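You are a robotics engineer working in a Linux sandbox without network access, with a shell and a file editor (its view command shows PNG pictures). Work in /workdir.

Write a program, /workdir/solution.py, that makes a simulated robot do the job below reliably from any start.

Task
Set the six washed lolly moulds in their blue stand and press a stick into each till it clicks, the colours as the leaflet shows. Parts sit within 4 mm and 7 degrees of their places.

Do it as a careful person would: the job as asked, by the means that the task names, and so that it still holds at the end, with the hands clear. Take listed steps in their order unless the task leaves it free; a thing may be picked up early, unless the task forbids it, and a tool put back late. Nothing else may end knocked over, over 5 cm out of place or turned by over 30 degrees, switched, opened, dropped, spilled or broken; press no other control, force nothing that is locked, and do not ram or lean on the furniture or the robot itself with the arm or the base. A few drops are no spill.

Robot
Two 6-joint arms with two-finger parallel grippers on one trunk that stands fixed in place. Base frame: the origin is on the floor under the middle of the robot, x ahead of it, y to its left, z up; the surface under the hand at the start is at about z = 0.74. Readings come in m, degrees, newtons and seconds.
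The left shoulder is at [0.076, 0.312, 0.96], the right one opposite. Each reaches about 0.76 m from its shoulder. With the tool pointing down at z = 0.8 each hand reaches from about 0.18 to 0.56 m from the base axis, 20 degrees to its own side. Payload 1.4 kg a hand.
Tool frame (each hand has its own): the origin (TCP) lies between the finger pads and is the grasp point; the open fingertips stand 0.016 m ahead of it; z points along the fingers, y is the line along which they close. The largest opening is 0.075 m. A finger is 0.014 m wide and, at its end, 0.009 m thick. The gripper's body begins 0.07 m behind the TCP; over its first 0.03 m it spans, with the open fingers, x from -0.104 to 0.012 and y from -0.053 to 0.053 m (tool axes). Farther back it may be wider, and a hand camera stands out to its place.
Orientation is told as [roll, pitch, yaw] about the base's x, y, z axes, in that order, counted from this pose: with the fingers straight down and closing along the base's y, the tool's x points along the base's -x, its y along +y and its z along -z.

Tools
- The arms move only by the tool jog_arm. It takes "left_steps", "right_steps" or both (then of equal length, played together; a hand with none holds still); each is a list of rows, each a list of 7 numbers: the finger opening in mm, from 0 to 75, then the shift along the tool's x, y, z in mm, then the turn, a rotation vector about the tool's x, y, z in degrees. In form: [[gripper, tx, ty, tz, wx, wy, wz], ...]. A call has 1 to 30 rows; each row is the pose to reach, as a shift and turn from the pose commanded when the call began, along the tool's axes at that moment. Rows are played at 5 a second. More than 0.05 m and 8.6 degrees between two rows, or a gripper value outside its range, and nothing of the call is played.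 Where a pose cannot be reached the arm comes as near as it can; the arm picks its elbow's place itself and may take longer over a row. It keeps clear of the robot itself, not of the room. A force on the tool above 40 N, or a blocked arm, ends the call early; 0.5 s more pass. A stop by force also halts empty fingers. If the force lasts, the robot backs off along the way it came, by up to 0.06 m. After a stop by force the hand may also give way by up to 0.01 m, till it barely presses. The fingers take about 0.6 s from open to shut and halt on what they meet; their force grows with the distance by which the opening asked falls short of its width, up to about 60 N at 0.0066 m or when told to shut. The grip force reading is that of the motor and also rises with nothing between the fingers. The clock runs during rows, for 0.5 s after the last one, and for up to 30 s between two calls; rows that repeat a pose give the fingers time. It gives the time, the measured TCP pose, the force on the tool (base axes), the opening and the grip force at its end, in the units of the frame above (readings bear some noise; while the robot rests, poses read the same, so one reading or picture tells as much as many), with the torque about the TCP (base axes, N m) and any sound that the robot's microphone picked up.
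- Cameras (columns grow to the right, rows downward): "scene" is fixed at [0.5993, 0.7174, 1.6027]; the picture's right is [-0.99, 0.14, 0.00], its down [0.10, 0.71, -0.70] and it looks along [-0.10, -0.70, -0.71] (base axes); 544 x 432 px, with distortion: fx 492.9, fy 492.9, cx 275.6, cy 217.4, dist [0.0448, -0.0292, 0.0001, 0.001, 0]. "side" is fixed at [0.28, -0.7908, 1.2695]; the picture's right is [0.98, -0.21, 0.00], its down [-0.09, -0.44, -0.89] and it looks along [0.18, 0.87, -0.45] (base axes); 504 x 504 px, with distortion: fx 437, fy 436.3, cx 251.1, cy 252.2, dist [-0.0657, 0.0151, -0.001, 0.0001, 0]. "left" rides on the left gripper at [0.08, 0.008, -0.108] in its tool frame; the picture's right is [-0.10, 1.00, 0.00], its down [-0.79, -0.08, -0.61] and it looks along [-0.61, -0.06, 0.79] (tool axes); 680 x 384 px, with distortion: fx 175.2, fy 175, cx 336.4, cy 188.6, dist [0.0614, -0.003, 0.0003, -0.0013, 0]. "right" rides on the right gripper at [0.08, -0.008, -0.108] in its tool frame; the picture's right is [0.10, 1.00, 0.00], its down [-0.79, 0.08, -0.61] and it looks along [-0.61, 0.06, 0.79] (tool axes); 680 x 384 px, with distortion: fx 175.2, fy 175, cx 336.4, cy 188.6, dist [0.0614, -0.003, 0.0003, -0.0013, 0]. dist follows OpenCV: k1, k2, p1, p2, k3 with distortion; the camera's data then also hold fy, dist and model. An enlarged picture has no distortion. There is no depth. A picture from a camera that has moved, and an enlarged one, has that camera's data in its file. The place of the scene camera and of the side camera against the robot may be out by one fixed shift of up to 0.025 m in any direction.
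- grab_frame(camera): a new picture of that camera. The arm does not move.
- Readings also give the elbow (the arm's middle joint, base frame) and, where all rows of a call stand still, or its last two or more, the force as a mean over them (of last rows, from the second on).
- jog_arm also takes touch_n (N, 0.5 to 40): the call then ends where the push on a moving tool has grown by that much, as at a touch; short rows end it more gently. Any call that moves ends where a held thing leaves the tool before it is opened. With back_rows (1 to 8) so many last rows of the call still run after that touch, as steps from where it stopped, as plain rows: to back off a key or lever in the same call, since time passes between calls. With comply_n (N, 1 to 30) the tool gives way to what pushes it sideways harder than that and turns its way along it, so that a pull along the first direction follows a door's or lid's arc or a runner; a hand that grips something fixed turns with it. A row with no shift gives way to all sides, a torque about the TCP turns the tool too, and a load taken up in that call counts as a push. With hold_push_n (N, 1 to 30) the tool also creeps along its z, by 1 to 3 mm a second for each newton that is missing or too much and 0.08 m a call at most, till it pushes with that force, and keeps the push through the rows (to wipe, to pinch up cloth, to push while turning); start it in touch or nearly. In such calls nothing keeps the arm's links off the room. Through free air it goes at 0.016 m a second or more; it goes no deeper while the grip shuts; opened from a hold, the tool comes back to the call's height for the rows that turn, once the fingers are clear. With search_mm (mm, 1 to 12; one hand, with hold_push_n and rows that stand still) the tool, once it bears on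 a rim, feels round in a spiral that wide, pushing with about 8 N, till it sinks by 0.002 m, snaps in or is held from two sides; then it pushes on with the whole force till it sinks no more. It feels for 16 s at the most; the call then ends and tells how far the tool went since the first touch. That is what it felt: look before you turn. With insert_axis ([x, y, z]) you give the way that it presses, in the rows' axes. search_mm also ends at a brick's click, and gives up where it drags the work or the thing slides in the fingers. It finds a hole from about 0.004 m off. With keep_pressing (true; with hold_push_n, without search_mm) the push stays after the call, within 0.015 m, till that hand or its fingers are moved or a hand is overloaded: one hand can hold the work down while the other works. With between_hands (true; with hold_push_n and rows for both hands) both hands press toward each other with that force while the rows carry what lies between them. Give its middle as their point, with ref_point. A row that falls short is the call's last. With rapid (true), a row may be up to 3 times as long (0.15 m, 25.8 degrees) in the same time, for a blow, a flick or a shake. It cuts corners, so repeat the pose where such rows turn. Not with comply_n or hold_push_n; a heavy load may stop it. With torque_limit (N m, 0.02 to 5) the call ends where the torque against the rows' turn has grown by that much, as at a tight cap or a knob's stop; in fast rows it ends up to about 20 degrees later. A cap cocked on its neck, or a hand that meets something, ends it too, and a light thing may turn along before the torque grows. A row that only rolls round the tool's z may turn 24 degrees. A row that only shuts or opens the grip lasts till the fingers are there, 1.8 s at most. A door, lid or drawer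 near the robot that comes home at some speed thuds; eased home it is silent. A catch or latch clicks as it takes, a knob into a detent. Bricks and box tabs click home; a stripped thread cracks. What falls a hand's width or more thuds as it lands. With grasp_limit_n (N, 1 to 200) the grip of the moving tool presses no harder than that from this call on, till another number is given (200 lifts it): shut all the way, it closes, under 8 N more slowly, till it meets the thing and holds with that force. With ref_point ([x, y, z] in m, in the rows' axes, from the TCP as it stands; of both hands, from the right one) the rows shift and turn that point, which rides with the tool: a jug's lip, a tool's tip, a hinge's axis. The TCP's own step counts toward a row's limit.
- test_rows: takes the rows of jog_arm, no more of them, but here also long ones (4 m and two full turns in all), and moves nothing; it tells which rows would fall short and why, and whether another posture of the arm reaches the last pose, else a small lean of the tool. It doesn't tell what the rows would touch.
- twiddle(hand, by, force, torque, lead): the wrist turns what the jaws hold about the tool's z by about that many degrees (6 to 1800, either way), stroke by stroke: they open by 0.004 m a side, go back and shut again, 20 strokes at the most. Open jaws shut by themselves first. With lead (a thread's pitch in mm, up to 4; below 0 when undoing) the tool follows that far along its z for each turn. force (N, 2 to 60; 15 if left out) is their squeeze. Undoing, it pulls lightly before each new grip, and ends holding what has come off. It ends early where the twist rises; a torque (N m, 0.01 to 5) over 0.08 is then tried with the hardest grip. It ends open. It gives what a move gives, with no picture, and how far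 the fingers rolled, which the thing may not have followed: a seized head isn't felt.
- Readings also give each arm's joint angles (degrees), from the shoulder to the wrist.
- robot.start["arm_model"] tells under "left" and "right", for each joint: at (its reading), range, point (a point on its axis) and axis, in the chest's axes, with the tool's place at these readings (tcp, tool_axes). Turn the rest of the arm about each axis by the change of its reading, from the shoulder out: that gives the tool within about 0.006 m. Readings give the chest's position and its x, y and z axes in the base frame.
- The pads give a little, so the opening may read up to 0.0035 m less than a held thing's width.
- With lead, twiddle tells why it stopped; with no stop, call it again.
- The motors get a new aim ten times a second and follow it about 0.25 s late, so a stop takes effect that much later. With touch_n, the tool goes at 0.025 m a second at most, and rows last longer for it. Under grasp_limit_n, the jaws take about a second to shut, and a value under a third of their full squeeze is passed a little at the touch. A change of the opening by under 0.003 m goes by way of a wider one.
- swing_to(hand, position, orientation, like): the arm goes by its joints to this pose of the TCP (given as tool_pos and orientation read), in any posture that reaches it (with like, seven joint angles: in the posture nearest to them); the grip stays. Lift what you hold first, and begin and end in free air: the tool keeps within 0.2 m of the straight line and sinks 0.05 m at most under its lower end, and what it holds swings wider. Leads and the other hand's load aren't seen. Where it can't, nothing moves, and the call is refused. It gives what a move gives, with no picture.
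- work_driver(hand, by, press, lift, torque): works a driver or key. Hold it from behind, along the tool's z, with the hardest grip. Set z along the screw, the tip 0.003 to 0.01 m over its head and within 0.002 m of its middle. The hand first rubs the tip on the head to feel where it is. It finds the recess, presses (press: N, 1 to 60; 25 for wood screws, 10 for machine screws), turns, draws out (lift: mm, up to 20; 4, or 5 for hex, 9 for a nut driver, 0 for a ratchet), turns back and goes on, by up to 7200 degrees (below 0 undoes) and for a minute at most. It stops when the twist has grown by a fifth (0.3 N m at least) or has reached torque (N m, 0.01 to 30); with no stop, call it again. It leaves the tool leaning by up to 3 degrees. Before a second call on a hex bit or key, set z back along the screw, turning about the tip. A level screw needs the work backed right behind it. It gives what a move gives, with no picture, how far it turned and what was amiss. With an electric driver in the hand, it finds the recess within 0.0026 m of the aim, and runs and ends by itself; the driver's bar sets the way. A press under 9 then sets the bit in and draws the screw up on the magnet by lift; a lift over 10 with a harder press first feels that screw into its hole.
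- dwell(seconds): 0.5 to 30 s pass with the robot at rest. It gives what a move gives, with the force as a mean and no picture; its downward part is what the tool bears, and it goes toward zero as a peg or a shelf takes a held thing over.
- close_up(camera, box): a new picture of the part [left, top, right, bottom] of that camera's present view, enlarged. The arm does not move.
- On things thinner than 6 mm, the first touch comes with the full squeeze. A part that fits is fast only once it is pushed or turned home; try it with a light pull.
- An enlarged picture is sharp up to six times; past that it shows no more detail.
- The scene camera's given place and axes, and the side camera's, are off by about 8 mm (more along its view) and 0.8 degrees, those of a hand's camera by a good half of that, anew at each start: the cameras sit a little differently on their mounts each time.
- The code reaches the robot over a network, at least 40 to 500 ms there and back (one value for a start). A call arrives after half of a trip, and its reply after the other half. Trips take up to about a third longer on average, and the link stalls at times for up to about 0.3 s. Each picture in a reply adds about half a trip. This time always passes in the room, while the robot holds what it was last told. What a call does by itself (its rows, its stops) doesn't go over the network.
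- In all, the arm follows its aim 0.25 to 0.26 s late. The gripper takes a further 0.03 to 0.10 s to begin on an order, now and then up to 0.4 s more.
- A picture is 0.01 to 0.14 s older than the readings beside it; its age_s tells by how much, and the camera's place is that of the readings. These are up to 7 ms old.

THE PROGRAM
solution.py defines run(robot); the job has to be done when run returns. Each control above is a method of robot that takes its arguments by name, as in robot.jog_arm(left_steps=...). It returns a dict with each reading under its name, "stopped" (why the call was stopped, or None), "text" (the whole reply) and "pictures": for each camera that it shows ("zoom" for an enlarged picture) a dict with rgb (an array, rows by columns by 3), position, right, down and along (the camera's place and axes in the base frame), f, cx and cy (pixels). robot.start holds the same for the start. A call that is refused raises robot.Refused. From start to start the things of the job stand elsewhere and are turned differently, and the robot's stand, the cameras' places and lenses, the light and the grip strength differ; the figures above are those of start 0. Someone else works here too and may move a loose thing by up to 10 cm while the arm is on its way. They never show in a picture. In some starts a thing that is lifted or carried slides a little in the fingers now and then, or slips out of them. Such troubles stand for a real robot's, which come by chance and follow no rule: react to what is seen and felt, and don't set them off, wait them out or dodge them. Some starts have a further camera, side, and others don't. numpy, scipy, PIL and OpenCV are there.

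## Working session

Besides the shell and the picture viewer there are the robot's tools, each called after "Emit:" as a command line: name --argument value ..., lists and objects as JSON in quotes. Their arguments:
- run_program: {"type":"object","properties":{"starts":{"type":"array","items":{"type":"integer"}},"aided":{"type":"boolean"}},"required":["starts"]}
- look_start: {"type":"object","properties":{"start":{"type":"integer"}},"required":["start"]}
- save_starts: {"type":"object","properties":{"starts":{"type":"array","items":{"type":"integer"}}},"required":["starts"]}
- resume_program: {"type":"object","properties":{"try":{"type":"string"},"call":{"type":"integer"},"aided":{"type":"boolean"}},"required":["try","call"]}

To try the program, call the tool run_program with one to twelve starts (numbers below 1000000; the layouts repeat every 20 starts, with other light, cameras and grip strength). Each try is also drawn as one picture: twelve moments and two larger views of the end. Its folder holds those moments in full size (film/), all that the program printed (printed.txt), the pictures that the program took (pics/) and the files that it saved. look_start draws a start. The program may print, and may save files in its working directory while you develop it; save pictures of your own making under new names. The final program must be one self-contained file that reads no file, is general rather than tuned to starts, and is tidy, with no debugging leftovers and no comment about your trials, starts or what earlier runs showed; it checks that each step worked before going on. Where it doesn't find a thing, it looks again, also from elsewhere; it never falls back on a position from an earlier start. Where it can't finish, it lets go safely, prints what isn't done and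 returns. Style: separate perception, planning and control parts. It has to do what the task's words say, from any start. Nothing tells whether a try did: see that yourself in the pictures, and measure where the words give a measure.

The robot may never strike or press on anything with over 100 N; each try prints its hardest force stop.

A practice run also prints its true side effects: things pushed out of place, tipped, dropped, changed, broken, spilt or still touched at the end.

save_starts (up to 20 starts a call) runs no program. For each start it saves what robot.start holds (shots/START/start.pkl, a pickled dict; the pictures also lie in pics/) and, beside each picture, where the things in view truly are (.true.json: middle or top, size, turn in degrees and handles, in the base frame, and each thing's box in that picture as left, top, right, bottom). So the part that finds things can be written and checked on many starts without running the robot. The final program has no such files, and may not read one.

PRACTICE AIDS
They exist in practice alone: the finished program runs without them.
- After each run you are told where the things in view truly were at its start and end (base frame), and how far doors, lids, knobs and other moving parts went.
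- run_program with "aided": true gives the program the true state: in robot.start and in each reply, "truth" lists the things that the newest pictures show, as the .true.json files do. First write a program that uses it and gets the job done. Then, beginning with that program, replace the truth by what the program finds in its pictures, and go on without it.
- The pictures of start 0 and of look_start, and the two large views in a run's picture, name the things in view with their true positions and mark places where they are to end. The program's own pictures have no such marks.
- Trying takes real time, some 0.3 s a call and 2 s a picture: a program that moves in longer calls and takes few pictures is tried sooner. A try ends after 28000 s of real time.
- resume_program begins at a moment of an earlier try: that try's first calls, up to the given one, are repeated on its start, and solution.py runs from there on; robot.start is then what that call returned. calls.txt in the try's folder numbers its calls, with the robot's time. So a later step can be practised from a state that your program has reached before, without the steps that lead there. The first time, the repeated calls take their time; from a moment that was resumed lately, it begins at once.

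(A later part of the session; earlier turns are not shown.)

```bash
cd /workdir; cat src/3_planning.py
```

```text
# ======================================================================================
# Planning
# ======================================================================================

GRIP_POINT = MM * np.array([-1, 0, 4])
HOLE_ORDER = (2, 1, 0, 5, 4, 3)
RACK_HEIGHT = 53 * MM
BOARD_SHIFT = 40 * MM
SHALLOWER = 6 * MM
STAND_OFF = 45 * MM
HOVER = 12 * MM
ROOMY = 15 * MM
TIGHT = 2.5 * MM
SIDE_VIEW = 18 * DEG
PASS_COST = 3
HEAD_LEANS = np.r_[-60:20:10, 20:61:5]
PASSING_LEANS = np.r_[-100:141:10]
SHANK_LEANS = np.r_[-100:-49:10, 80:181:10]
SPINS = np.array([pose(swung(spin, 0)) for spin in range(0, 360, 10)])
SHOULDER_DEGREE = DEG * np.array([0, 1, 0, 0, 0, 0])


class Scene:
    """What is known of the room. It is levelled on the stand as that was first seen."""

    def __init__(self, feet):
        self.trunk = Body(Hull(np.vstack([foot + TRUNK for foot in feet]), 40 * MM), np.eye(4))
        self.stand = None
        self.colours = None
        self.parts = []
        self.racks = []
        self.cradles = []

    @property
    def floor(self):
        return self.stand.pose[2, 3] - STAND_HEIGHT if self.stand else SURFACE_HEIGHT + 0.12

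    def bodies(self, *without):
        """All that is known, but for some things and the cradles in which these lie."""
        stand = [self.stand] if self.stand else []
        cradles = [cradle for cradle in self.cradles
                   if not any(thing and within(cradle.pose, thing.pose, 10 * MM, 10 * DEG) for thing in without)]
        return [body for body in [self.trunk] + stand + self.racks + cradles + self.parts if body not in without]

    def seat(self, kind, hole):
        """The pose in which a part is to end."""
        return self.stand.pose @ pose(pos=HOLES[hole] + (RIM_HEIGHT * UP if kind is STICK else 0))

    def seated(self, kind, hole):
        return next((part for part in self.parts if part.kind is kind and part.hole == hole), None)

    def open_holes(self):
        return [spot for hole, spot in enumerate(HOLES) if not self.seated(MOULD, hole)]

    def free_seats(self, kind):
        return [hole for hole in HOLE_ORDER
                if not self.seated(kind, hole) and (kind is MOULD or self.seated(MOULD, hole))]

    def loose(self, colour):
        """The parts of a colour that are not home: the least troublesome and nearest to the stand first."""
        return sorted((part for part in self.parts if part.colour == colour and not part.done),
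                      key=lambda part: (part.setbacks, np.linalg.norm(part.pose[:3, 3] - self.stand.pose[:3, 3])))

    def lacks(self, colour):
        """For how many parts of a colour the place is not known."""
        return (len(HOLES) if colour == "white" else 1) - sum(part.colour == colour for part in self.parts)

    def missing(self):
        """The kinds and colours of the parts whose place is not known, and how many of each."""
        wanted = [(MOULD, "white")] + [(STICK, colour) for colour in STICK_COLOURS]
        return [(kind, colour, self.lacks(colour)) for kind, colour in wanted if self.lacks(colour)]

    def undone(self):
        """The kinds and holes that are still to do, in working order."""
        done = {(part.kind, part.hole) for part in self.parts if part.done}
        return [step for step in product((MOULD, STICK), HOLE_ORDER) if step not in done]

    def move_stand(self, T, held):
        """The stand is cleated to the board: where it has shifted a little, all on the board has come along."""
        if np.linalg.norm(T[:3, 3] - self.stand.pose[:3, 3]) < BOARD_SHIFT:
            motion = footprint(T) @ inverse(footprint(self.stand.pose))
            for body in self.racks + self.cradles + [part for part in self.parts if part not in held]:
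                body.pose = motion @ body.pose
        self.stand.pose = T
        for part in self.parts:
            if part.hole is not None:
                part.pose = self.seat(part.kind, part.hole)

    def note_cradles(self):
        """Take it that each mould that lies level is in a cradle."""
        self.cradles = [Body(shape, squared(part.pose)) for part in self.parts for shape in CRADLE
                        if part.kind is MOULD and abs(part.pose[2, 2]) < 0.2]

    def note_racks(self):
        """Take it that a beam runs under each racked stick, on to its nearest neighbour."""
        spots = [part.pose[:3, 3] for part in self.parts if part.racked]
        pairs = {tuple(sorted(np.argsort(np.linalg.norm((spots - spot)[:, :2], axis=1))[:2])) for spot in spots}
        self.racks = []
        for pair in pairs:
            a, b = spots[pair[0]], spots[pair[-1]]
            ends, sides = (-25 * MM, np.linalg.norm(b - a) + 25 * MM), (-14 * MM, 14 * MM)
            heading = np.arctan2(b[1] - a[1], b[0] - a[0]) / DEG
            beam = Hull(grid(ends, sides, (0, RACK_HEIGHT)))
            self.racks.append(Body(beam, pose(swung(heading, 0), (*a[:2], self.floor))))


def clearance(carried, tools, bodies, floor=-np.inf):
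    """For each tool pose, how far what the tool carries keeps from the bodies and the floor, up to ROOMY."""
    room = np.full(len(tools), ROOMY)
    for mover in carried:
        poses = tools @ mover.pose
        corners = place(poses, mover.shape.corners)
        low, high = corners.min(1), corners.max(1)
        room = np.minimum(room, low[:, 2] - floor)
        for body in bodies:
            box = place(body.pose, body.shape.corners)
            near = np.flatnonzero(np.all((low < box.max(0) + ROOMY) & (high > box.min(0) - ROOMY), 1))
            if len(near):
                relative = inverse(body.pose) @ poses[near]
                room[near] = np.min([room[near], body.shape.distance(place(relative, mover.shape.skin)).min(1),
                                     mover.shape.distance(place(inverse(relative), body.shape.skin)).min(1)], 0)
    return room


def wished_axes(arm, spots):
    """The tool's axes that suit an arm at some spots, each scaled by how much it matters: the tool leans
    away from the arm's foot, with the camera behind it."""
    outward = unit((spots - arm.chain.points[0]) * (1, 1, 0))
    sin, cos = np.sin(35 * DEG), np.cos(35 * DEG)
    return np.stack([-cos * outward - sin * UP, 0 * outward, 2 * (sin * outward - cos * UP)], -1) / 3


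def comfort(arm, ways):
    """How easily an arm reaches each way (a few tool poses in a row); -inf where it does not."""
    scores = np.sum(wished_axes(arm, ways[..., :3, 3]) * ways[..., :3, :3], (-2, -1)).min(1)
    tried = scores > 0.25
    if tried.any():
        q, reached = arm.chain.solve(ways[tried].reshape(-1, 4, 4))
        scores[tried] += np.where(reached, arm.chain.ease(q), -np.inf).reshape(-1, ways.shape[1]).min(1)
    return np.where(tried, scores, -np.inf)


def roominess(room):
    return np.where(room > TIGHT, 2 * np.sqrt(np.abs(room) / ROOMY) - 2, -np.inf)


def best_way(arm, ways, carried, bodies, floor, bonus=0.0):
    """The score and the index of the way that is easiest to reach and clearest."""
    bounds, best = comfort(arm, ways) + bonus, (-np.inf, None)
    order = np.argsort(-bounds)
    for first in range(0, len(order), 4):
        some = order[first:first + 4]
        if bounds[some[0]] <= best[0]:
            break
        room = clearance(carried, ways[some].reshape(-1, 4, 4), bodies, floor).reshape(len(some), -1).min(1)
        best = max([best, *zip(bounds[some] + roominess(room), some)], key=lambda entry: entry[0])
    return best


def opening_for(kind, height):
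    """The opening with which the fingers go round a part, and leave it."""
    return max(2 * kind.shape.radius(height) + 18 * MM, 34 * MM)


def grasps(kind, height, leans, bonus, depths=(0,)):
    """Tool poses in a part's frame at which the open hand keeps off the part, each with its bonus."""
    tools = np.array([backed(pose(aim(0, lean), height * UP) @ pose(pos=-GRIP_POINT), depth)
                      for depth in depths for lean in leans])
    bonus = np.concatenate([bonus - depth / SHALLOWER for depth in depths])
    room = clearance(hand_bodies(opening_for(kind, height)), tools, [Body(kind.shape, np.eye(4))])
    good = (room > 1.5 * MM) & np.isfinite(bonus)
    return (SPINS @ tools[good, None]).reshape(-1, 4, 4), np.repeat(bonus[good], len(SPINS))


def grip_height(grip):
    """Where along its axis a part is held."""
    return place(inverse(grip), GRIP_POINT)[2]


def backed(tool, distance=STAND_OFF):
    return tool @ pose(pos=-distance * UP)


def approach(tools):
    """For each of some tool poses, the way from the stand-off to it."""
    return np.stack([backed(tools), tools], 1)


def lift_of(part):
    """The shift that lifts a part free; one that stands may have its foot in a hole."""
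    axis = part.pose[:3, 2]
    return (HOVER - part.shape.low) * axis if angle(axis, UP) < 45 * DEG else 35 * MM * UP


def rise_of(part):
    """How far over its seat a part is lined up: its foot then clears the rims of the seated moulds."""
    return (HOVER - part.shape.low + (RIM_HEIGHT if part.kind is MOULD else 0)) * UP


def best_put(arm, scene, part, grip, hole):
    """The score and the pose, turned as suits the arm, in which a part that is held so is to end.
    The hand's camera has to see the part from the side to tell how it leans."""
    if angle(arm.mount[:3, 3] - grip[:3, 3], grip[:3, 2]) < SIDE_VIEW:
        return -np.inf, None
    seats = scene.seat(part.kind, hole) @ SPINS
    down = seats @ inverse(grip)
    ways = np.stack([shifted(down, rise_of(part)), down, backed(down)], 1)
    hand = hand_bodies(opening_for(part.kind, grip_height(grip)))
    score, index = best_way(arm, ways, hand, scene.bodies(part), scene.floor)
    return score, None if index is None else seats[index]


def plan_put(arm, scene, hole):
    """The pose in which the held part is to end; None if the arm cannot put it there."""
    return best_put(arm, scene, arm.part, arm.grip, hole)[1] if grip_height(arm.grip) > 0 else None


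def head_grasps(arm, scene, part, hole, depths=(0,)):
    """The grasps at a part's head with which an arm can put it in its hole."""
    head = part.kind.head
    grips = [inverse(pose(aim(0, lean), head * UP) @ pose(pos=-GRIP_POINT)) for lean in HEAD_LEANS]
    scores = np.array([best_put(arm, scene, part, grip, hole)[0] for grip in grips])
    return head, *grasps(part.kind, head, HEAD_LEANS, scores - np.abs(HEAD_LEANS - 25) / 40, depths)


def passing_grasps(kind, height, depths=(0,)):
    """The grasps at one end of a part that leave the other end free for the other hand."""
    leans, wished = (SHANK_LEANS, 110) if height < 0 else (PASSING_LEANS, 50)
    off_centre = abs(height - kind.shanks[0]) / (20 * MM) if height < 0 else 0
    return height, *grasps(kind, height, leans, -np.abs(np.abs(leans) - wished) / 40 - off_centre, depths)


@dataclass
class Grasp:
    """A hand's pose in a part's frame, and the opening with which it goes there."""
    arm: object
    tool: np.ndarray
    opening: float


def repetition(failed, tools):
    """A penalty for each tool pose that grips where a failed one did, and more if it also leans the same way."""
    penalty = np.zeros(len(tools))
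    for tool in failed:
        shift, tilt = np.linalg.norm(gap(tool, tools).reshape(-1, 2, 3), axis=2).T
        penalty += (shift < 12 * MM) * (2 + 2 * (tilt < 20 * DEG))
    return penalty


def plan_pick(arms, scene, part, hole, failed=()):
    """The best grasp with which an arm can bring the part home or else pass it on; None if there is none."""
    kind, depths = part.kind, (0, SHALLOWER)
    floor = min(scene.floor, cloud([part])[:, 2].min() + 2 * MM)
    best = -np.inf, None
    for arm in arms:
        choices = [(0, head_grasps(arm, scene, part, hole, depths))]
        choices += [(PASS_COST * (1 + (height > 0)), passing_grasps(kind, height, depths))
                    for height in kind.shanks + (kind.head,)]
        for cost, (height, options, bonus) in choices:
            if len(options) and bonus.max() + 2 - cost > best[0]:
                tools, opening = part.pose @ options, opening_for(kind, height)
                ways = np.stack([backed(tools), tools, shifted(tools, lift_of(part))], 1)
                score, index = best_way(arm, ways, hand_bodies(opening), scene.bodies(part), floor,
                                        bonus - cost - repetition(failed, tools))
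                if score > best[0]:
                    best = score, Grasp(arm, options[index], opening)
    return best[1]


def offers(giver, scene):
    """Poses low over the work in which an arm can hold out its part, and how easily."""
    spots = scene.stand.pose[:3, 3] + grid((-0.07, -0.01), (-0.05, 0.01, 0.07), (0.11, 0.15))
    tools = []
    for spot in spots:
        attitudes = grid(giver.chain.bearing(spot) + np.r_[-40:41:20], range(20, 81, 15), range(-90, 91, 18))
        rots = Rotation.from_euler("ZYZ", attitudes * (1, -1, -1), degrees=True).as_matrix() @ TOOL_DOWN
        tools += [pose(rot, spot - rot @ giver.grip[:3, 3]) for rot in rots]
    tools = np.array(tools)
    scores = comfort(giver, approach(tools)) - 5 * (tools[:, 2, 3] - spots[0, 2])
    return tools[np.isfinite(scores)], scores[np.isfinite(scores)]


def plan_meeting(giver, taker, scene, hole):
    """The best way to pass the held part on: the giver's pose and the taker's grasp; None if there is none."""
    part, kind = giver.part, giver.part.kind
    held_at = grip_height(giver.grip)
    height, options, bonus = (head_grasps(taker, scene, part, hole) if held_at < 0
                              else passing_grasps(kind, kind.shanks[0]))
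    giving, taking = hand_bodies(opening_for(kind, held_at)), hand_bodies(opening_for(kind, height))
    facing = (giver.grip @ options)[:, 2, 2]
    options, bonus = options[facing < 0.2], (bonus - facing)[facing < 0.2]
    bonus += 2 * roominess(clearance(taking, giver.grip @ options, giving))
    tools, scores = offers(giver, scene)
    parts = tools @ giver.grip
    wished = np.swapaxes(parts[:, :3, :3], 1, 2) @ wished_axes(taker, parts[:, :3, 3])
    hopes = scores[:, None] + bonus + wished.reshape(-1, 9) @ options[:, :3, :3].reshape(-1, 9).T
    i, j = np.unravel_index(np.argsort(-hopes, axis=None)[:min(3000, np.isfinite(hopes).sum())], hopes.shape)
    tools, takes, options = tools[i], parts[i] @ options[j], options[j]
    totals = scores[i] + bonus[j] + comfort(taker, approach(takes))
    for k in np.argsort(-totals)[:min(300, np.isfinite(totals).sum())]:
        if all(clearance(hand, approach(tool[None])[0], scene.bodies(part), scene.floor).min() >= ROOMY
               for hand, tool in ((giving, tools[k]), (taking, takes[k]))):
            return tools[k], Grasp(taker, options[k], opening_for(kind, height))
    return None


def plan_park(arm):
    """A pose beside the work that leaves it free for the other arm."""
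    foot = arm.chain.points[0]
    spot = foot + (0.23, np.sign(foot[1]) * 0.16, 0.08)
    return pose(aim(arm.chain.bearing(spot), 20), spot)


def plan_view(arm, scene, target, distance, azimuth=0, tilt=20, roll=0):
    """A clear pose, as near as may be to the wished attitude, from which the hand's camera sees the target."""
    changes = grid((0, -15, 15, -30, 30), (0, -10, 10, 20, 30, 40))
    azimuth += arm.chain.bearing(target)
    tools = np.array([backed(pose(aim(azimuth + a, tilt + t) @ turn(roll * DEG * UP), target), distance)
                      for a, t in changes])
    q, good = arm.chain.solve(tools)
    good &= clearance(arm.carried(), tools, scene.bodies(arm.part), scene.floor) >= ROOMY
    costs = np.linalg.norm(changes, axis=1) - 25 * arm.chain.ease(q)
    return tools[good][costs[good].argmin()] if good.any() else None


def plan_route(arm, scene, goal, others):
    """Joint angles that lead an arm to a true pose, over whatever is in the way; None if there is no way."""
    (end,), (reached,) = arm.chain.solve(goal[None], spare=0.3)
    if not reached:
        return None
    carried, bodies, best = arm.carried(), scene.bodies(arm.part) + others, None
    for first, second in sorted(product((0, 6, 13, 22), repeat=2), key=sum):
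        corners = np.array([arm.q, arm.q - first * SHOULDER_DEGREE, end - second * SHOULDER_DEGREE, end])
        legs = [np.linspace(a, b, int(np.abs(b - a).max() / (1.5 * DEG)) + 1, endpoint=False)
                for a, b in zip(corners, corners[1:]) if np.any(a != b)]
        route = np.vstack(legs + [end])
        tools = arm.chain.true(route)[0]
        room = clearance(carried, tools, bodies, scene.floor)
        wished = [np.linalg.norm(tools[:, :3, 3] - tools[k, :3, 3], axis=1) / 4 + room[k] for k in (0, -1)]
        lack = np.max(np.minimum(np.min(wished, 0), ROOMY) - room)
        if best is None or lack < best[0]:
            best = lack, route
        if lack < 1 * MM:
            break
    return best[1] if best[0] < 10 * MM else None


def plan_set_down(arm, scene):
    """A tool pose at which the held part, as level as may be, touches a free place of the board; or None."""
    tools, offsets = [], grid((-0.02, 0.02, 0.06, 0.1), steps(0.28, 0.04), (0,))
    for spot, tilt in product(scene.stand.pose[:3, 3] + offsets, (15, 35, 55)):
        tool = pose(aim(arm.chain.bearing(spot), tilt), spot)
        tools.append(shifted(tool, (scene.floor + 3 * MM - cloud(arm.carried(tool))[:, 2].min()) * UP))
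    tools = np.array(tools)
    ways = np.stack([shifted(tools, 0.07 * UP), tools, backed(tools)], 1)
    index = best_way(arm, ways, arm.carried(), scene.bodies(arm.part), -np.inf, -np.abs(tools @ arm.grip)[:, 2, 2])[1]
    return None if index is None else tools[index]
```

```bash
cd /workdir; cat src/4_control.py; cat dev/wrap.py; cat dev/x_drop_m.py
```

```text
# ======================================================================================
# Control
# ======================================================================================

WIDE_OPEN = 75 * MM
EMPTY = 1.5 * MM
GENTLE_GRIPS = (7, 20, 35)
FULL_GRIP = 200
ROW_SHIFT = 45 * MM
ROW_TURN = 7.5 * DEG
ROWS_PER_CALL = 30
STRAIGHT_ELBOW = 45 * DEG


class Trouble(Exception):
    """A step did not work out."""


def camera_pose(picture):
    axes = np.array([picture["right"], picture["down"], picture["along"]]).T
    return pose(Rotation.from_matrix(axes).as_matrix(), picture["position"])


class Arm:
    """One arm with its hand and camera. Callers give and get true poses."""

    def __init__(self, robot, side):
        self.robot, self.side = robot, side
        self.chain = Chain(robot.start, side)
        self.note(robot.start)
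        self.opening = WIDE_OPEN
        self.lens = robot.start["pictures"][side]
        self.told_mount = self.mount = inverse(self.reading) @ camera_pose(self.lens)
        self.gains = np.ones(3, np.float32)
        self.partner = self.part = self.grip = None
        self.snapped = False

    def note(self, reply):
        rot = Rotation.from_euler("xyz", reply[f"{self.side}_orientation"], degrees=True).as_matrix()
        self.q = DEG * np.array(reply[f"{self.side}_joint angles"])[self.chain.used]
        self.note_pose(pose(rot @ TOOL_DOWN, reply[f"{self.side}_tool_pos"]))
        self.width = float(np.clip(reply[f"{self.side}_gripper_width"], 0, WIDE_OPEN))
        self.force = np.array(reply[f"{self.side}_ft_force"])  # DEV

    def note_pose(self, reading):
        self.reading = reading
        self.q = self.chain.joints_at(reading, self.q)

    @property
    def tool(self):
        return self.chain.true(self.q[None])[0][0]

    @property
    def has_lost(self):
        return self.part is not None and self.width < EMPTY

    def carried(self, tool=np.eye(4)):
        """The hand and what it holds."""
        held = [Body(self.part.shape, tool @ self.grip)] if self.part else []
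        return hand_bodies(self.width, tool) + held

    def hold(self, part):
        self.part, self.grip = part, inverse(self.tool) @ part.pose

    def play(self, readings, **options):
        """Play rows that lead through these read poses. The motors' lag at the start carries over."""
        relative = inverse(self.reading) @ np.array(readings)
        rows = np.c_[np.full(len(relative), self.opening / MM), relative[:, :3, 3] / MM,
                     Rotation.from_matrix(relative[:, :3, :3]).as_rotvec(degrees=True)]
        try:
            reply = self.robot.jog_arm(**{f"{self.side}_steps": rows.round(3).tolist()}, **options)
        except self.robot.Refused as refusal:
            raise Trouble(f"a move of the {self.side} arm was refused: {refusal}") from refusal
        self.note(reply)
        self.partner.note(reply)
        if self.part:
            self.part.pose = self.tool @ self.grip
        self.snapped |= any(sound in str(reply.get("heard")) for sound in ("snap", "click"))
        if reply["stopped"] or "heard" in reply or "out of reach" in reply["text"]: print("reply", self.side, reply["stopped"], reply.get("heard"), self.width, self.force, self.tool[:3, 3], [v for k, v in reply.items() if "reach" in k])  # DEV
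        return reply

    def follow(self, readings, pace=1.0, rest=0, **options):
        """Move along a finely sampled path of read poses, and rest some rows at its end. Gives the last reply."""
        moves = gap(readings[:-1], readings[1:])
        rows = np.max(np.linalg.norm(moves.reshape(-1, 2, 3), axis=2) / (ROW_SHIFT, ROW_TURN), 1)
        passed = np.r_[0, np.cumsum(rows + 1e-9)]
        times = np.linspace(0, 1, int(1.35 * passed[-1] / pace) + 2)[1:]
        eased = times - 0.3 * np.sin(2 * np.pi * times) / (2 * np.pi)
        spots = np.interp(passed[-1] * eased, passed, range(len(passed)))
        before = np.minimum(spots.astype(int), len(moves) - 1)
        path = [twisted(readings[i], moves[i] * (spot - i)) for i, spot in zip(before, spots)]
        path += path[-1:] * rest
        for first in range(0, len(path), ROWS_PER_CALL):
            reply = self.play(path[first:first + ROWS_PER_CALL], **options)
            if reply["stopped"] or "out of reach" in reply["text"]:
                break
        return reply

    def reading_for(self, goal):
        (q,), (reached,) = self.chain.solve(goal[None], spare=0.0)
        if not reached:
            raise Trouble(f"a pose is out of the {self.side} arm's reach")
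        return self.chain.read(q[None])[0][0]

    def reach(self, goal, pace=0.5, **options):
        """Move straight to a true pose. Gives the reply."""
        return self.follow(np.array([self.reading, self.reading_for(goal)]), pace, **options)

    def check(self, reply):
        if reply["stopped"]:
            raise Trouble(f"the {self.side} arm was stopped: {reply['stopped']}")
        if "out of reach" in reply["text"]:
            raise Trouble(f"the {self.side} arm fell short of its goal")
        if self.has_lost:
            raise Trouble(f"the {self.part.name} slipped out of the {self.side} hand")

    def go(self, goal, pace=0.5, **options):
        self.check(self.reach(goal, pace, **options))

    def back_off(self, start):
        """Go straight to a pose and on along the way that the fingers came, as far as the arm reaches."""
        if not within(self.tool, start, 5 * MM, 5 * DEG):
            self.reach(start)
        goals = np.array([backed(start, share * STAND_OFF) for share in (1, 0.75, 0.5)])
        for goal in goals[self.chain.solve(goals, spare=0.0)[1]][:1]:
            self.reach(goal)

    def travel(self, route):
        """Move along a route of joint angles. A nearly straight arm takes longer to come to rest."""
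        rest = 6 if min(self.q[2], route[-1, 2]) < STRAIGHT_ELBOW else 2
        self.check(self.follow(self.chain.read(np.vstack([self.q, route]))[0], rest=rest))

    def settle(self, goal):
        """Make up for the joints' friction until the tool stands at the goal."""
        for _ in range(3):
            if within(self.tool, goal, 1.2 * MM, 1 * DEG):
                return
            self.go(goal)

    def set_fingers(self, opening, **options):
        self.opening = opening
        return self.play([self.reading], **options)

    def shut(self, gently=False):
        """Squeeze fully. Done gently, the grip grows in steps, so that the arm can give way to the thing."""
        for limit in GENTLE_GRIPS if gently else ():
            self.set_fingers(0, grasp_limit_n=limit)
        if self.set_fingers(0, grasp_limit_n=FULL_GRIP)["stopped"]:
            self.set_fingers(0)

    def look(self, points=None, at_fingers=False):
        """An enlarged picture round the points, or of the whole view."""
        size = np.array(self.lens["rgb"].shape[1::-1], float)
        low, high = np.zeros(2), size
        if points is not None:
            local = place(inverse(self.tool @ self.mount), points)
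            flat = np.clip(local[:, :2] / np.maximum(local[:, 2:], 0.02), -2, 2)
            flat *= 1 + self.lens.get("dist", [0])[0] * np.sum(flat ** 2, 1, keepdims=True)
            pixels = np.clip((self.lens["cx"], self.lens["cy"]) + self.lens["f"] * flat, 0, size)
            part = size * np.clip(np.max((np.ptp(pixels, axis=0) + 24) / size), 0.25, 1)
            low = np.clip((pixels.min(0) + pixels.max(0) - part) / 2, 0, size - part)
            high = low + part
        box = np.r_[low, high].round().astype(int).tolist()
        picture = self.robot.close_up(camera=self.side, box=box)["pictures"]["zoom"]
        self.note_pose(camera_pose(picture) @ inverse(self.told_mount))
        tool = self.tool
        own_hand = [place(tool, body.shape.corners) for body in hand_bodies(self.width)[:3]]
        return View(picture, tool @ self.mount, self.gains, () if at_fingers else own_hand)

    def find_fingers(self):
        """Correct the camera's place on the hand by where it sees the fingers. Tells whether it saw them."""
        information, pull = [], []
        for opening in (30 * MM, WIDE_OPEN):
            self.set_fingers(opening)
            view = self.look(place(self.tool, grid((-0.03, 0.01), (-0.05, 0.05), (-0.03, 0.02))), at_fingers=True)
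            fit = locate(view, FingerOutline(self.width), "black", self.tool, spread(6, 0.3), span=12 * MM)
            if fit.good(0.65):
                information.append(np.linalg.inv(fit.covariance))
                pull.append(information[-1] @ gap(self.tool, fit.pose))
        if len(pull) < 2:
            return False
        self.mount = inverse(twisted(self.tool, np.linalg.solve(sum(information), sum(pull)))) @ self.tool @ self.mount
        return True

    def learn(self, fit, known):
        """Calibrate on a thing of known pose, which the camera has just seen as in the fit."""
        tool = self.tool
        lever = np.eye(6)
        lever[:3, 3:] = np.cross(tool[:3, 3] - fit.pose[:3, 3], np.eye(3))
        self.chain.learn(self.q, known @ inverse(fit.pose) @ tool, lever @ fit.covariance @ lever.T)

# ---- dev only: log calls
import pickle as _pk, traceback as _tb, time as _tm
_run = run
class _Log:
    def __init__(s, robot):
        s._r = robot; s.start = robot.start; s.Refused = robot.Refused; s.log = [('start', {}, s._pack(robot.start))]
    def _pack(s, r):
        r = dict(r)
        if 'pictures' in r:
            r['pictures'] = {c: dict(p, rgb=cv2.imencode('.png', p['rgb'])[1]) for c, p in r['pictures'].items()}
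        return r
    def __getattr__(s, name):
        def call(**k):
            if len(s.log) > 900: raise SystemError('call cap')
            try: r = getattr(s._r, name)(**k)
            except s.Refused as e:
                s.log.append((name, k, {'refused': str(e)})); raise
            s.log.append((name, k, s._pack(r))); return r
        return call
_fits, _views, _R = [], {}, []
def _name(shape):
    for n, s in (('stand', STAND), ('mould', MOULD.shape), ('stick', STICK.shape), ('mouldtop', TOPS[MOULD]), ('sticktop', TOPS[STICK])):
        if shape is s: return n
    if isinstance(shape, StandOutline): return ('standoutline', shape.open_holes, shape.walls)
    if isinstance(shape, FingerOutline): return ('fingers', shape.width)
    if isinstance(shape, Lathe): return ('lathe', shape.profile / MM)
    return ('hull', shape.corners)
_locate, _init, _find = locate, View.__init__, find_parts
def locate(view, shape, colour, guess, sigma, screens=(), span=9 * MM):
    k = dict(span=span); f = _locate(view, shape, colour, guess, sigma, screens, **k)
    _fits.append(dict(i=view._i, shape=_name(shape), colour=colour, guess=guess.copy(), sigma=sigma, k=k, screens=[(_name(b.shape), b.pose.copy()) for b in screens], pose=f.pose.copy(), support=f.support, seen=f.seen))
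    return f
_ls = locate_stand
def locate_stand(view, guess, doubt, open_holes=HOLES, screens=(), span=9 * MM):
    f = _ls(view, guess, doubt, open_holes, screens, span); _fits[-1].update(shape=('standoutline', open_holes, False), pose=f.pose.copy(), support=f.support, seen=f.seen)
    return f
def find_parts(view, kind, colour, floors, screens, *a):
    parts = _find(view, kind, colour, floors, screens, *a); sc = [(_name(b.shape), b.pose.copy()) for b in screens]
    _views[view._i].setdefault('find', []).append((kind.name, colour, floors, sc))
    for p in parts: _fits.append(dict(i=view._i, shape=_name(p.seen_shape), colour=colour, guess=None, screens=sc, pose=p.pose.copy(), support=9, seen=9))
    return parts
def _vinit(s, picture, camera, gains, own_hand=()):
    _init(s, picture, camera, gains, own_hand); s._i = len(_R[0].log) - 1
    _views[s._i] = dict(camera=camera.copy(), gains=gains, own_hand=own_hand)
View.__init__ = _vinit
_print = print
def print(*a):
    with open('trace.txt', 'a') as f: _print(f"[{len(_R[0].log) - 1}]", *a, file=f)
    if len(a) == 1: _print(f"[{len(_R[0].log) - 1}]", *a)
def run(robot):
    np.set_printoptions(precision=3, suppress=True, linewidth=200)
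    r = _Log(robot); _R.append(r)
    try: _run(r)
    except Exception: print(_tb.format_exc())
    finally: _pk.dump(r.log, open('log.pkl', 'wb')); _pk.dump((_views, _fits), open('fits.pkl', 'wb'))
# ---- dev only: open the fingers now and then while carrying, to practise the recovery
import random as _rnd, zlib as _zl
_DROP_P = {'mould': 0.018, 'stick': 0.012}
_DROP_MAX = {'mould': 2, 'stick': 1}
_drops = {'mould': 0, 'stick': 0}
_play = Arm.play
class _Tap:
    def __init__(s, robot, k, w): s.r, s.k, s.w, s.Refused = robot, k, w, robot.Refused
    def jog_arm(s, **kw):
        key = [n for n in kw if n.endswith('_steps')][0]
        rows = [list(r) for r in kw[key][:s.k + 1]]
        rows[-1][0] = s.w
        rows += [list(rows[-1]), list(rows[-1]), [0] + rows[-1][1:], [0] + rows[-1][1:], [0] + rows[-1][1:], [0] + rows[-1][1:]]
        r = dict(s.r.jog_arm(**{key: rows[-30:]})); r['stopped'] = r['stopped'] or 'the held thing left the tool (test)'
        return r
def _dplay(self, readings, **options):
    if not hasattr(Arm, '_rng'): Arm._rng = _rnd.Random(_zl.crc32(self.lens['rgb'].tobytes()) + SALT)
    if self.part and not self.partner.part and self.opening == 0 and not options and len(readings) > 2 and self.width > EMPTY and not self.part.hole is not None:
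        n = self.part.kind.name
        hits = [k for k in range(min(len(readings), 22)) if Arm._rng.random() < _DROP_P[n]]
        if hits and _drops[n] < _DROP_MAX[n]:
            _drops[n] += 1; robot = self.robot; self.robot = _Tap(robot, hits[0], min(75, self.width / MM + 14))
            try: r = _play(self, readings)
            finally: self.robot = robot
            print(f"TEST DROP {self.part.name} by {self.side} at {self.tool[:3, 3]} row {hits[0]}/{len(readings)}")
            return r
    return _play(self, readings, **options)
Arm.play = _dplay
SALT = 23
```

```bash
cd /workdir; cat src/2_perception.py
```

```text
# ======================================================================================
# Perception
# ======================================================================================

# Hue and its tolerance in degrees, then the ramps over saturation and brightness.
COLOURS = {
    "red": (359, 12, (0.55, 0.68), (0.15, 0.25)),
    "orange": (22, 13, (0.66, 0.76), (0.40, 0.55)),
    "yellow": (50, 12, (0.55, 0.68), (0.30, 0.45)),
    "green": (137, 32, (0.35, 0.50), (0.12, 0.20)),
    "purple": (275, 28, (0.35, 0.50), (0.12, 0.20)),
    "pink": (344, 20, (0.18, 0.26), (0.40, 0.55)),
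    "blue": (220, 20, (0.35, 0.50), (0.08, 0.15)),
}
STICK_COLOURS = ("red", "orange", "yellow", "green", "purple", "pink")


def ramp(x, low, high):
    return np.clip((x - low) / (high - low), 0, 1)


def sample(image, uv):
    if not uv.size:
        return np.zeros(uv.shape[:-1] + image.shape[2:], image.dtype)
    flat = uv.reshape(-1, uv.shape[-2], 2).astype(np.float32)
    values = cv2.remap(image, flat[..., 0], flat[..., 1], cv2.INTER_LINEAR, borderMode=cv2.BORDER_REPLICATE)
    return values.reshape(uv.shape[:-1] + image.shape[2:])


def white_balance(rgb):
    """Channel gains that make the brightest nearly grey things in a picture neutral."""
    pixels = rgb.reshape(-1, 3).astype(np.float32)
    low, high = pixels.min(1), pixels.max(1)
    grey = pixels[(low > 0.72 * high) & (high < 248) & (low > 100)]
    if len(grey) < 100:
        return np.ones(3, np.float32)
    white = np.median(grey[grey.min(1) >= np.percentile(grey.min(1), 80)], 0)
    return (white.mean() / white).astype(np.float32)


class View:
    """An undistorted picture with the pose of its camera; what the own hand covers counts as unseen."""

    def __init__(self, picture, camera, gains, own_hand=()):
        self.camera, self.focal = camera, picture["f"]
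        self.centre = np.array([picture["cx"], picture["cy"]])
        self.image = cv2.GaussianBlur(picture["rgb"].astype(np.float32), (0, 0), 0.8)
        balanced = np.where(self.image.min(2, keepdims=True) > 245, self.image, self.image * gains)
        self.hue, self.saturation, self.value = cv2.split(cv2.cvtColor(balanced / 255, cv2.COLOR_RGB2HSV))
        self.paleness = np.minimum(balanced.min(2) / 255, 1) * ramp(self.saturation, 0.75, 0.25)
        self.maps = {}
        self.open = np.zeros(self.image.shape[:2], np.float32)
        self.open[4:-4, 4:-4] = 1
        for corners in own_hand:
            shadow = cv2.convexHull(self.project(corners).round().astype(np.int32))
            cv2.fillConvexPoly(self.open, shadow, 0)
            cv2.polylines(self.open, [shadow], True, 0, 5)

    @property
    def eye(self):
        return self.camera[:3, 3]

    def local(self, points):
        return (points - self.eye) @ self.camera[:3, :3]

    def project(self, points):
        local = self.local(points)
        return self.centre + self.focal * local[..., :2] / np.maximum(local[..., 2:], 1e-3)

    def ray(self, pixel):
        return self.camera[:3, :3] @ np.r_[(pixel - self.centre) / self.focal, 1]

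    def at_height(self, pixel, height):
        """Where a pixel's ray meets a level plane; None where it does not."""
        ray = self.ray(pixel)
        return self.eye + ray * (height - self.eye[2]) / ray[2] if ray[2] < -0.1 and height < self.eye[2] else None

    def pixels_per_metre(self, point):
        return self.focal / max(self.local(point)[2], 0.03)

    def likeness(self, colour, slack=1.0):
        """For each pixel, from 0 to 1, how much it looks like the colour; more slack lets more pass."""
        if (colour, slack) not in self.maps:
            if colour == "white":
                like = ramp(self.saturation, 0.26, 0.16) * ramp(self.value, 0.25, 0.55)
            elif colour == "black":
                like = ramp(self.value, 0.42, 0.30)
            else:
                hue, tolerance, saturation, value = COLOURS[colour]
                off = np.abs((self.hue - hue + 180) % 360 - 180) / slack
                like = ramp(off, tolerance, 0.7 * tolerance) * ramp(self.saturation * slack, *saturation)
                like *= ramp(self.value * slack ** 2, *value)
                if colour == "pink":
                    like *= ramp(self.saturation / slack, 0.66, 0.56)
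            self.maps[colour, slack] = like.astype(np.float32)
        return self.maps[colour, slack]

    def contrast(self, colour):
        """As likeness(), but a part still stands out where it is shaded or tinted by its neighbours."""
        if colour in STICK_COLOURS:
            return (self.likeness(colour) + self.likeness(colour, 1.3) + self.likeness(colour, 1.8)) / 3
        return self.paleness if colour == "white" else self.likeness(colour)


@dataclass
class Fit:
    """A pose found in a picture. Support is the share of the visible outline that was found there."""
    pose: np.ndarray
    covariance: np.ndarray
    support: float
    seen: float

    def good(self, support=0.6, seen=0.3):
        return self.support >= support and self.seen >= seen


def spread(shift, tilt, height=None, spin=None):
    """A pose's covariance from standard deviations: shifts in millimetres, turns in degrees."""
    shifts, turns = np.array([shift, shift, height or shift]), np.array([tilt, tilt, spin or tilt])
    return np.diag(np.r_[MM * shifts, DEG * turns]) ** 2


def grip_spread(tool):
    """How a part may sit otherwise than thought between flat fingers."""
    axes = np.kron(np.eye(2), tool[:3, :3])
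    return axes @ np.diag(np.r_[MM * np.array([5, 1.5, 5]), DEG * np.array([2, 6, 2])]) ** 2 @ axes.T


def in_sight(view, points, screens):
    """Which points are in the picture and not behind one of the screens."""
    visible = (view.local(points)[:, 2] > 0.02) & (sample(view.open, view.project(points)) > 0.5)
    nearer = points + 1.5 * MM * unit(view.eye - points)
    for body in screens:
        to_body = inverse(body.pose)
        visible &= ~body.shape.blocks(place(to_body, view.eye), place(to_body, nearer), margin=0.5 * MM)
    return visible


def trace(view, shape, T, screens):
    """The visible outline of a shape: points, edge normals, and the share of the whole that it is."""
    spacing = np.clip(5 / view.pixels_per_metre(T[:3, 3]), 1.5 * MM, 4 * MM)
    points, normals = shape.outline(place(inverse(T), view.eye), spacing)
    points, normals = place(T, points), normals @ T[:3, :3].T
    visible = in_sight(view, points, screens)
    return points[visible], normals[visible], visible.sum() / max(len(visible), 1)


def find_edges(view, colour, pixels, directions, reach):
    """For each outline pixel, the offset along its direction to the best edge, and whether there is one."""
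    offsets = np.arange(-reach - 2.5, reach + 2.51, 0.5)
    lines = pixels[:, None] + offsets[:, None] * directions[:, None]
    shades, like = sample(view.image, lines), sample(view.contrast(colour), lines)
    slope = np.linalg.norm(shades[:, 2:] - shades[:, :-2], axis=2)
    before, here, after = slope[:, 3:-5], slope[:, 4:-4], slope[:, 5:-3]
    inner, outer, offsets = like[:, 1:-9], like[:, 9:-1], offsets[5:-5]
    gate = ramp(inner, 0.04, 0.3) * (0.25 + np.clip((inner - outer) / (inner + outer + 0.1), -0.15, 1))
    if colour == "blue":
        value = sample(view.value, lines)
        gate *= (value[:, 1:-9] / np.maximum(value[:, :-9].max(1, keepdims=True), 0.05)) ** 2
    is_edge = (here >= before) & (here >= after) & (here > 2.5)
    score = is_edge * np.sqrt(here) * gate * np.exp(-(offsets / (1.2 * reach)) ** 2)
    best = np.arange(len(pixels)), score.argmax(1)
    bend = np.minimum(before[best] - 2 * here[best] + after[best], -1e-6)
    return offsets[best[1]] + 0.25 * (before[best] - after[best]) / bend, score[best] > 0


def refine(view, shape, colour, guess, doubt, screens=(), reach=3 * MM, expected=None):
    """Move a shape from the guess until its outline lies on the picture's edges."""
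    T, expected = guess, guess if expected is None else expected
    prior = np.linalg.inv(doubt)
    widest = max(3.0, reach * view.pixels_per_metre(guess[:3, 3]))
    for search in np.round(np.r_[widest, np.geomspace(widest, 2, 6), 2] * 2) / 2:
        points, normals, seen = trace(view, shape, T, screens)
        if len(points) < 12:
            return Fit(T, doubt, 0.0, seen)
        across = (normals @ view.camera[:3, :3])[:, :2]
        length = np.maximum(np.linalg.norm(across, axis=1, keepdims=True), 0.1)
        offsets, found = find_edges(view, colour, view.project(points), across / length, search)
        pull = normals * view.focal / (view.local(points)[:, 2:] * length)
        J = np.hstack([pull, np.cross(points - T[:3, 3], pull)])
        step, scale = np.zeros(6), max(0.6, search / 4)
        for _ in range(4):
            weight = found / (scale ** 2 + (offsets - J @ step) ** 2) / 2
            information = J.T @ (J * weight[:, None]) + prior
            step = np.linalg.solve(information, J.T @ (weight * offsets) + prior @ gap(T, expected))
        T = twisted(T, step)
    support = np.mean(found & (np.abs(offsets - J @ step) < max(1.0, 0.4 * MM * view.pixels_per_metre(T[:3, 3]))))
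    return Fit(T, np.linalg.inv(information), support, seen)


def slide(view, shape, colour, guess, shifts, step, screens=()):
    """The shift of the guess that puts the most colour just inside its outline and the least outside."""
    points, normals, seen = trace(view, shape, guess, screens)
    if len(points) < 12:
        return 0.0, guess
    every = max(1, len(points) // 120)
    points, across = points[::every], unit((normals[::every] @ view.camera[:3, :3])[:, :2])
    depth = max(1.5, 0.7 * step * view.pixels_per_metre(guess[:3, 3]))
    pixels = view.project(points + shifts[:, None])
    like = view.contrast(colour)
    score = sum(sample(like, pixels - k * depth * across) - sample(like, pixels + k * depth * across) for k in (0.5, 1))
    score = np.mean(score * sample(view.open, pixels), 1) / 2 * min(1, seen / 0.4)
    return score.max(), shifted(guess, shifts[score.argmax()])


def locate(view, shape, colour, guess, doubt, screens=(), span=9 * MM):
    """Find a shape that is within some distance of the guess."""
    step = max(span / 5, 1.5 * MM)
    shifts = grid(steps(span, step), steps(span, step), steps(span, 3 * step)) @ view.camera[:3, :3].T
    starts = [guess, slide(view, shape, colour, guess, shifts, step, screens)[1]]
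    fits = [refine(view, shape, colour, start, doubt, screens, expected=guess) for start in starts]
    return max(fits, key=lambda fit: fit.support * min(fit.seen, 0.5))


def locate_part(view, part, screens):
    """Find a part that rests near where it was thought to be."""
    doubt = spread(4, 0.5) if part.racked else spread(2, 1.5, 3) if part.done else spread(4, 3)
    return locate(view, part.seen_shape, part.colour, part.pose, doubt, screens, 12 * MM)


def locate_held(view, part, tool, screens):
    """Find a part between the fingers, where it may have slid or swung."""
    best = None
    for swing in (0, 12, -12, 25, -25, 40, -40):
        guess = tool @ pose(turn([0, swing * DEG, 0])) @ inverse(tool) @ part.pose
        fit = locate(view, part.shape, part.colour, guess, grip_spread(tool), screens, 15 * MM)
        best = fit if best is None or fit.support > best.support + 0.05 else best
        if best.good(0.75):
            break
    return best


def blobs(mask, smallest):
    """The outer contours of a mask's patches, the largest first."""
    contours = cv2.findContours(mask.astype(np.uint8), cv2.RETR_EXTERNAL, cv2.CHAIN_APPROX_NONE)[0]
    return sorted((c for c in contours if cv2.contourArea(c) >= smallest), key=cv2.contourArea, reverse=True)


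def middle(contour):
    m = cv2.moments(contour)
    return np.array([m["m10"], m["m01"]]) / m["m00"]


def find_stand(view, open_holes=HOLES):
    """The stand, anywhere in the picture, with its x axis pointing away from the robot; else None."""
    top, whole, fits = SURFACE_HEIGHT + 5 * MM + STAND_HEIGHT, StandOutline(open_holes, walls=True), []
    shifts = grid(steps(48 * MM, 6 * MM), steps(48 * MM, 6 * MM), steps(24 * MM, 12 * MM))
    for contour in blobs(view.likeness("blue") > 0.5, 600)[:2]:
        spot = view.at_height(middle(cv2.convexHull(contour)), top - STAND_HEIGHT / 2)
        if spot is None:
            continue
        guesses = [pose(swung(heading, 0), np.r_[spot[:2], top]) for heading in range(-90, 90, 6)]
        ranked = sorted((slide(view, whole, "blue", g, shifts, 8 * MM) for g in guesses), key=lambda s: -s[0])
        for _, guess in ranked[:3]:
            rough = refine(view, whole, "blue", guess, spread(20, 4), reach=12 * MM)
            rough = refine(view, whole, "blue", rough.pose, spread(20, 4), reach=4 * MM)
            fits.append(refine(view, StandOutline(open_holes), "blue", rough.pose, spread(20, 4)))
    fits = [fit for fit in fits if fit.good(0.6, 0.5)]
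    if not fits:
        return None
    best = max(fits, key=lambda fit: fit.support)
    if best.pose[0, 0] < 0:
        best.pose = best.pose @ pose(swung(180, 0))
    return best


def locate_stand(view, guess, doubt, open_holes=HOLES, screens=(), span=9 * MM):
    """Find the stand near a guess, by its silhouette first and then by the rims of its top."""
    rough = locate(view, StandOutline(open_holes, walls=True), "blue", guess, doubt, screens, span)
    fits = [refine(view, StandOutline(open_holes), "blue", start, doubt, screens, expected=guess)
            for start in (guess, rough.pose)]
    return max(fits, key=lambda fit: fit.support)


def blue_fields(view):
    """The outlines of the largest blue patches."""
    return [cv2.convexHull(contour) for contour in blobs(view.likeness("blue") > 0.5, 200)[:6]]


def coloured_discs(view, field):
    """The middles of the discs on a blue field, in the order of STICK_COLOURS; None unless each colour has one."""
    inside = cv2.erode(cv2.fillConvexPoly(np.zeros(view.hue.shape, np.uint8), field, 1), np.ones((5, 5), np.uint8))
    discs = blobs(inside * (view.likeness("blue") < 0.5), cv2.contourArea(field) / 50)
    if len(discs) != len(STICK_COLOURS):
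        return None
    centres = np.array([middle(disc) for disc in discs])
    chroma = view.saturation * np.exp(1j * DEG * view.hue)
    rings = [((centre + disc[:, 0]) / 2).round().astype(int) for centre, disc in zip(centres, discs)]
    seen = np.array([chroma[ring[:, 1], ring[:, 0]].mean() for ring in rings])
    wished = np.array([COLOURS[colour][2][1] * np.exp(1j * DEG * COLOURS[colour][0]) for colour in STICK_COLOURS])
    order = linear_sum_assignment(np.abs(wished[:, None] - seen) ** 2)[1]
    return centres[order] if np.abs(np.angle(seen[order] / wished)).max() < 35 * DEG else None


def reading_order(view, centres):
    """The order of six points that form two rows: the upper row first, each from the left. Else None."""
    cells = grid((0, 1), (0, 1, 2))
    upward = unit(view.project(view.eye + view.ray(centres.mean(0)) + 0.01 * UP) - centres.mean(0))
    for row in map(list, combinations(range(6), 3)):
        other = [i for i in range(6) if i not in row]
        rise = centres[row].mean(0) - centres[other].mean(0)
        rightward = centres @ (-rise[1], rise[0])
        order = sorted(row, key=rightward.__getitem__) + sorted(other, key=rightward.__getitem__)
        warp = cv2.findHomography(centres[order], cells)[0] if unit(rise) @ upward > 0.3 else None
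        if warp is not None and np.abs(cv2.perspectiveTransform(centres[None, order], warp)[0] - cells).max() < 0.06:
            return order
    return None


def read_plan(view):
    """The colours in the leaflet's view from above, back row first and each row from the left; else None."""
    for field in blue_fields(view):
        centres = coloured_discs(view, field)
        order = None if centres is None else reading_order(view, centres)
        if order:
            return tuple(STICK_COLOURS[i] for i in order)
    return None


def rest_height(kind, tilt):
    """How high a part's origin is over the surface on which it rests with its axis tilted so."""
    heights, radii = kind.shape.profile.T
    return np.max(radii * np.sin(tilt * DEG) - heights * np.cos(tilt * DEG))


def filled(view, shape, colour, T, screens):
    """The share of a part's inside that has its colour, leaving out what is hidden."""
    heights = np.linspace(shape.low + 4 * MM, shape.high - 4 * MM, 16)
    core = place(T, heights[:, None] * UP)
    across = unit(np.cross(T[:3, 2], core - view.eye)) * shape.radius(heights)[:, None]
    points = np.vstack([core + k * across for k in (-0.5, 0, 0.5)])
    points = points[in_sight(view, points, screens)]
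    return np.mean(sample(view.likeness(colour, 1.8), view.project(points)) > 0.3) if len(points) else 0.0


def resting_poses(kind, floor):
    """The ways in which a part may lie or stand by itself on a floor: height, heading and tilt."""
    return [(floor + rest_height(kind, tilt), heading, tilt)
            for tilt in kind.rest_tilts for heading in headings(tilt)]


def fallen_poses(kind, floor):
    """As resting_poses(), but at any tilt, and also on top of the other things."""
    return [(floor + level * MM + rest_height(kind, tilt), heading, tilt)
            for level in (0, 30, 60, 90) for tilt in range(10, 180, 20) for heading in headings(tilt)]


def headings(tilt):
    return np.linspace(0, 360, max(1, round(24 * np.sin(tilt * DEG))), endpoint=False)


def explain(view, kind, colour, pixel, poses, height_doubt, screens):
    """The part, in one of the poses, that best fits the patch of colour round a pixel; None if none fits."""
    shifts = grid(steps(36 * MM, 4 * MM), steps(36 * MM, 4 * MM), (0,))
    trials, fits = [], []
    for height, heading, tilt in poses:
        spot = view.at_height(pixel, height)
        if spot is not None:
            part = Part(kind, colour, pose(swung(heading, tilt), spot), racked=kind is STICK and tilt == 0)
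            score, part.pose = slide(view, part.seen_shape, colour, part.pose, shifts, 4 * MM, screens)
            trials.append((score, part))
    for score, part in sorted(trials, key=lambda trial: -trial[0])[:4 + len(trials) // 50]:
        if score < 0.2:
            break
        doubt, shape = spread(10, 1 if part.racked else 8, height_doubt), part.seen_shape
        fit = refine(view, shape, colour, part.pose, doubt, screens, 5 * MM)
        fit = refine(view, shape, colour, fit.pose, doubt, screens, expected=part.pose)
        part.pose = squared(fit.pose)
        if fit.good(0.8, 0.55) and filled(view, shape, colour, fit.pose, screens) > 0.8:
            fits.append((2 * fit.support + score, part))
    return max(fits, key=lambda fit: fit[0])[1] if fits else None


def find_parts(view, kind, colour, floor, screens, in_area, count, fallen=False):
    """Up to count parts of a colour within an area, other than the screens. Fallen ones may rest anyhow."""
    found, screens = [], list(screens)
    mask = ((view.likeness(colour) > 0.5) & (view.open > 0)).astype(np.uint8)
    mask = cv2.morphologyEx(mask, cv2.MORPH_CLOSE, np.ones((3, 3), np.uint8))
    depth, patches = cv2.distanceTransform(mask, cv2.DIST_L2, 3), cv2.connectedComponents(mask)[1]
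    hard_tries = 3 * fallen
    for _ in range(200):
        known = [body for body in screens if isinstance(body, Part) and body.colour == colour]
        for part in known:
            if view.local(part.pose[:3, 3])[2] > 0.08:
                shadow = view.project(place(part.pose, part.seen_shape.skin))
                cv2.fillConvexPoly(depth, cv2.convexHull(shadow.astype(np.int32)), 0)
        _, thickness, _, seed = cv2.minMaxLoc(depth)
        if thickness < 2 or len(found) >= count:
            break
        near = cv2.circle(np.zeros_like(mask), seed, int(2 * thickness) + 2, 1, -1)
        depth[(near > 0) & (patches == patches[seed[::-1]])] = 0
        spot = view.at_height(np.array(seed), floor + 40 * MM)
        if spot is None or not in_area(spot) or not 5 * MM < thickness / view.pixels_per_metre(spot) < 35 * MM:
            continue
        part = explain(view, kind, colour, np.array(seed), resting_poses(kind, floor), 4, screens)
        if part is None and hard_tries:
            hard_tries -= 1
            part = explain(view, kind, colour, np.array(seed), fallen_poses(kind, floor), 12, screens)
        if part and all(np.linalg.norm(other.pose[:3, 3] - part.pose[:3, 3]) > 25 * MM for other in known):
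            found.append(part)
            screens.append(part)
    return found
```

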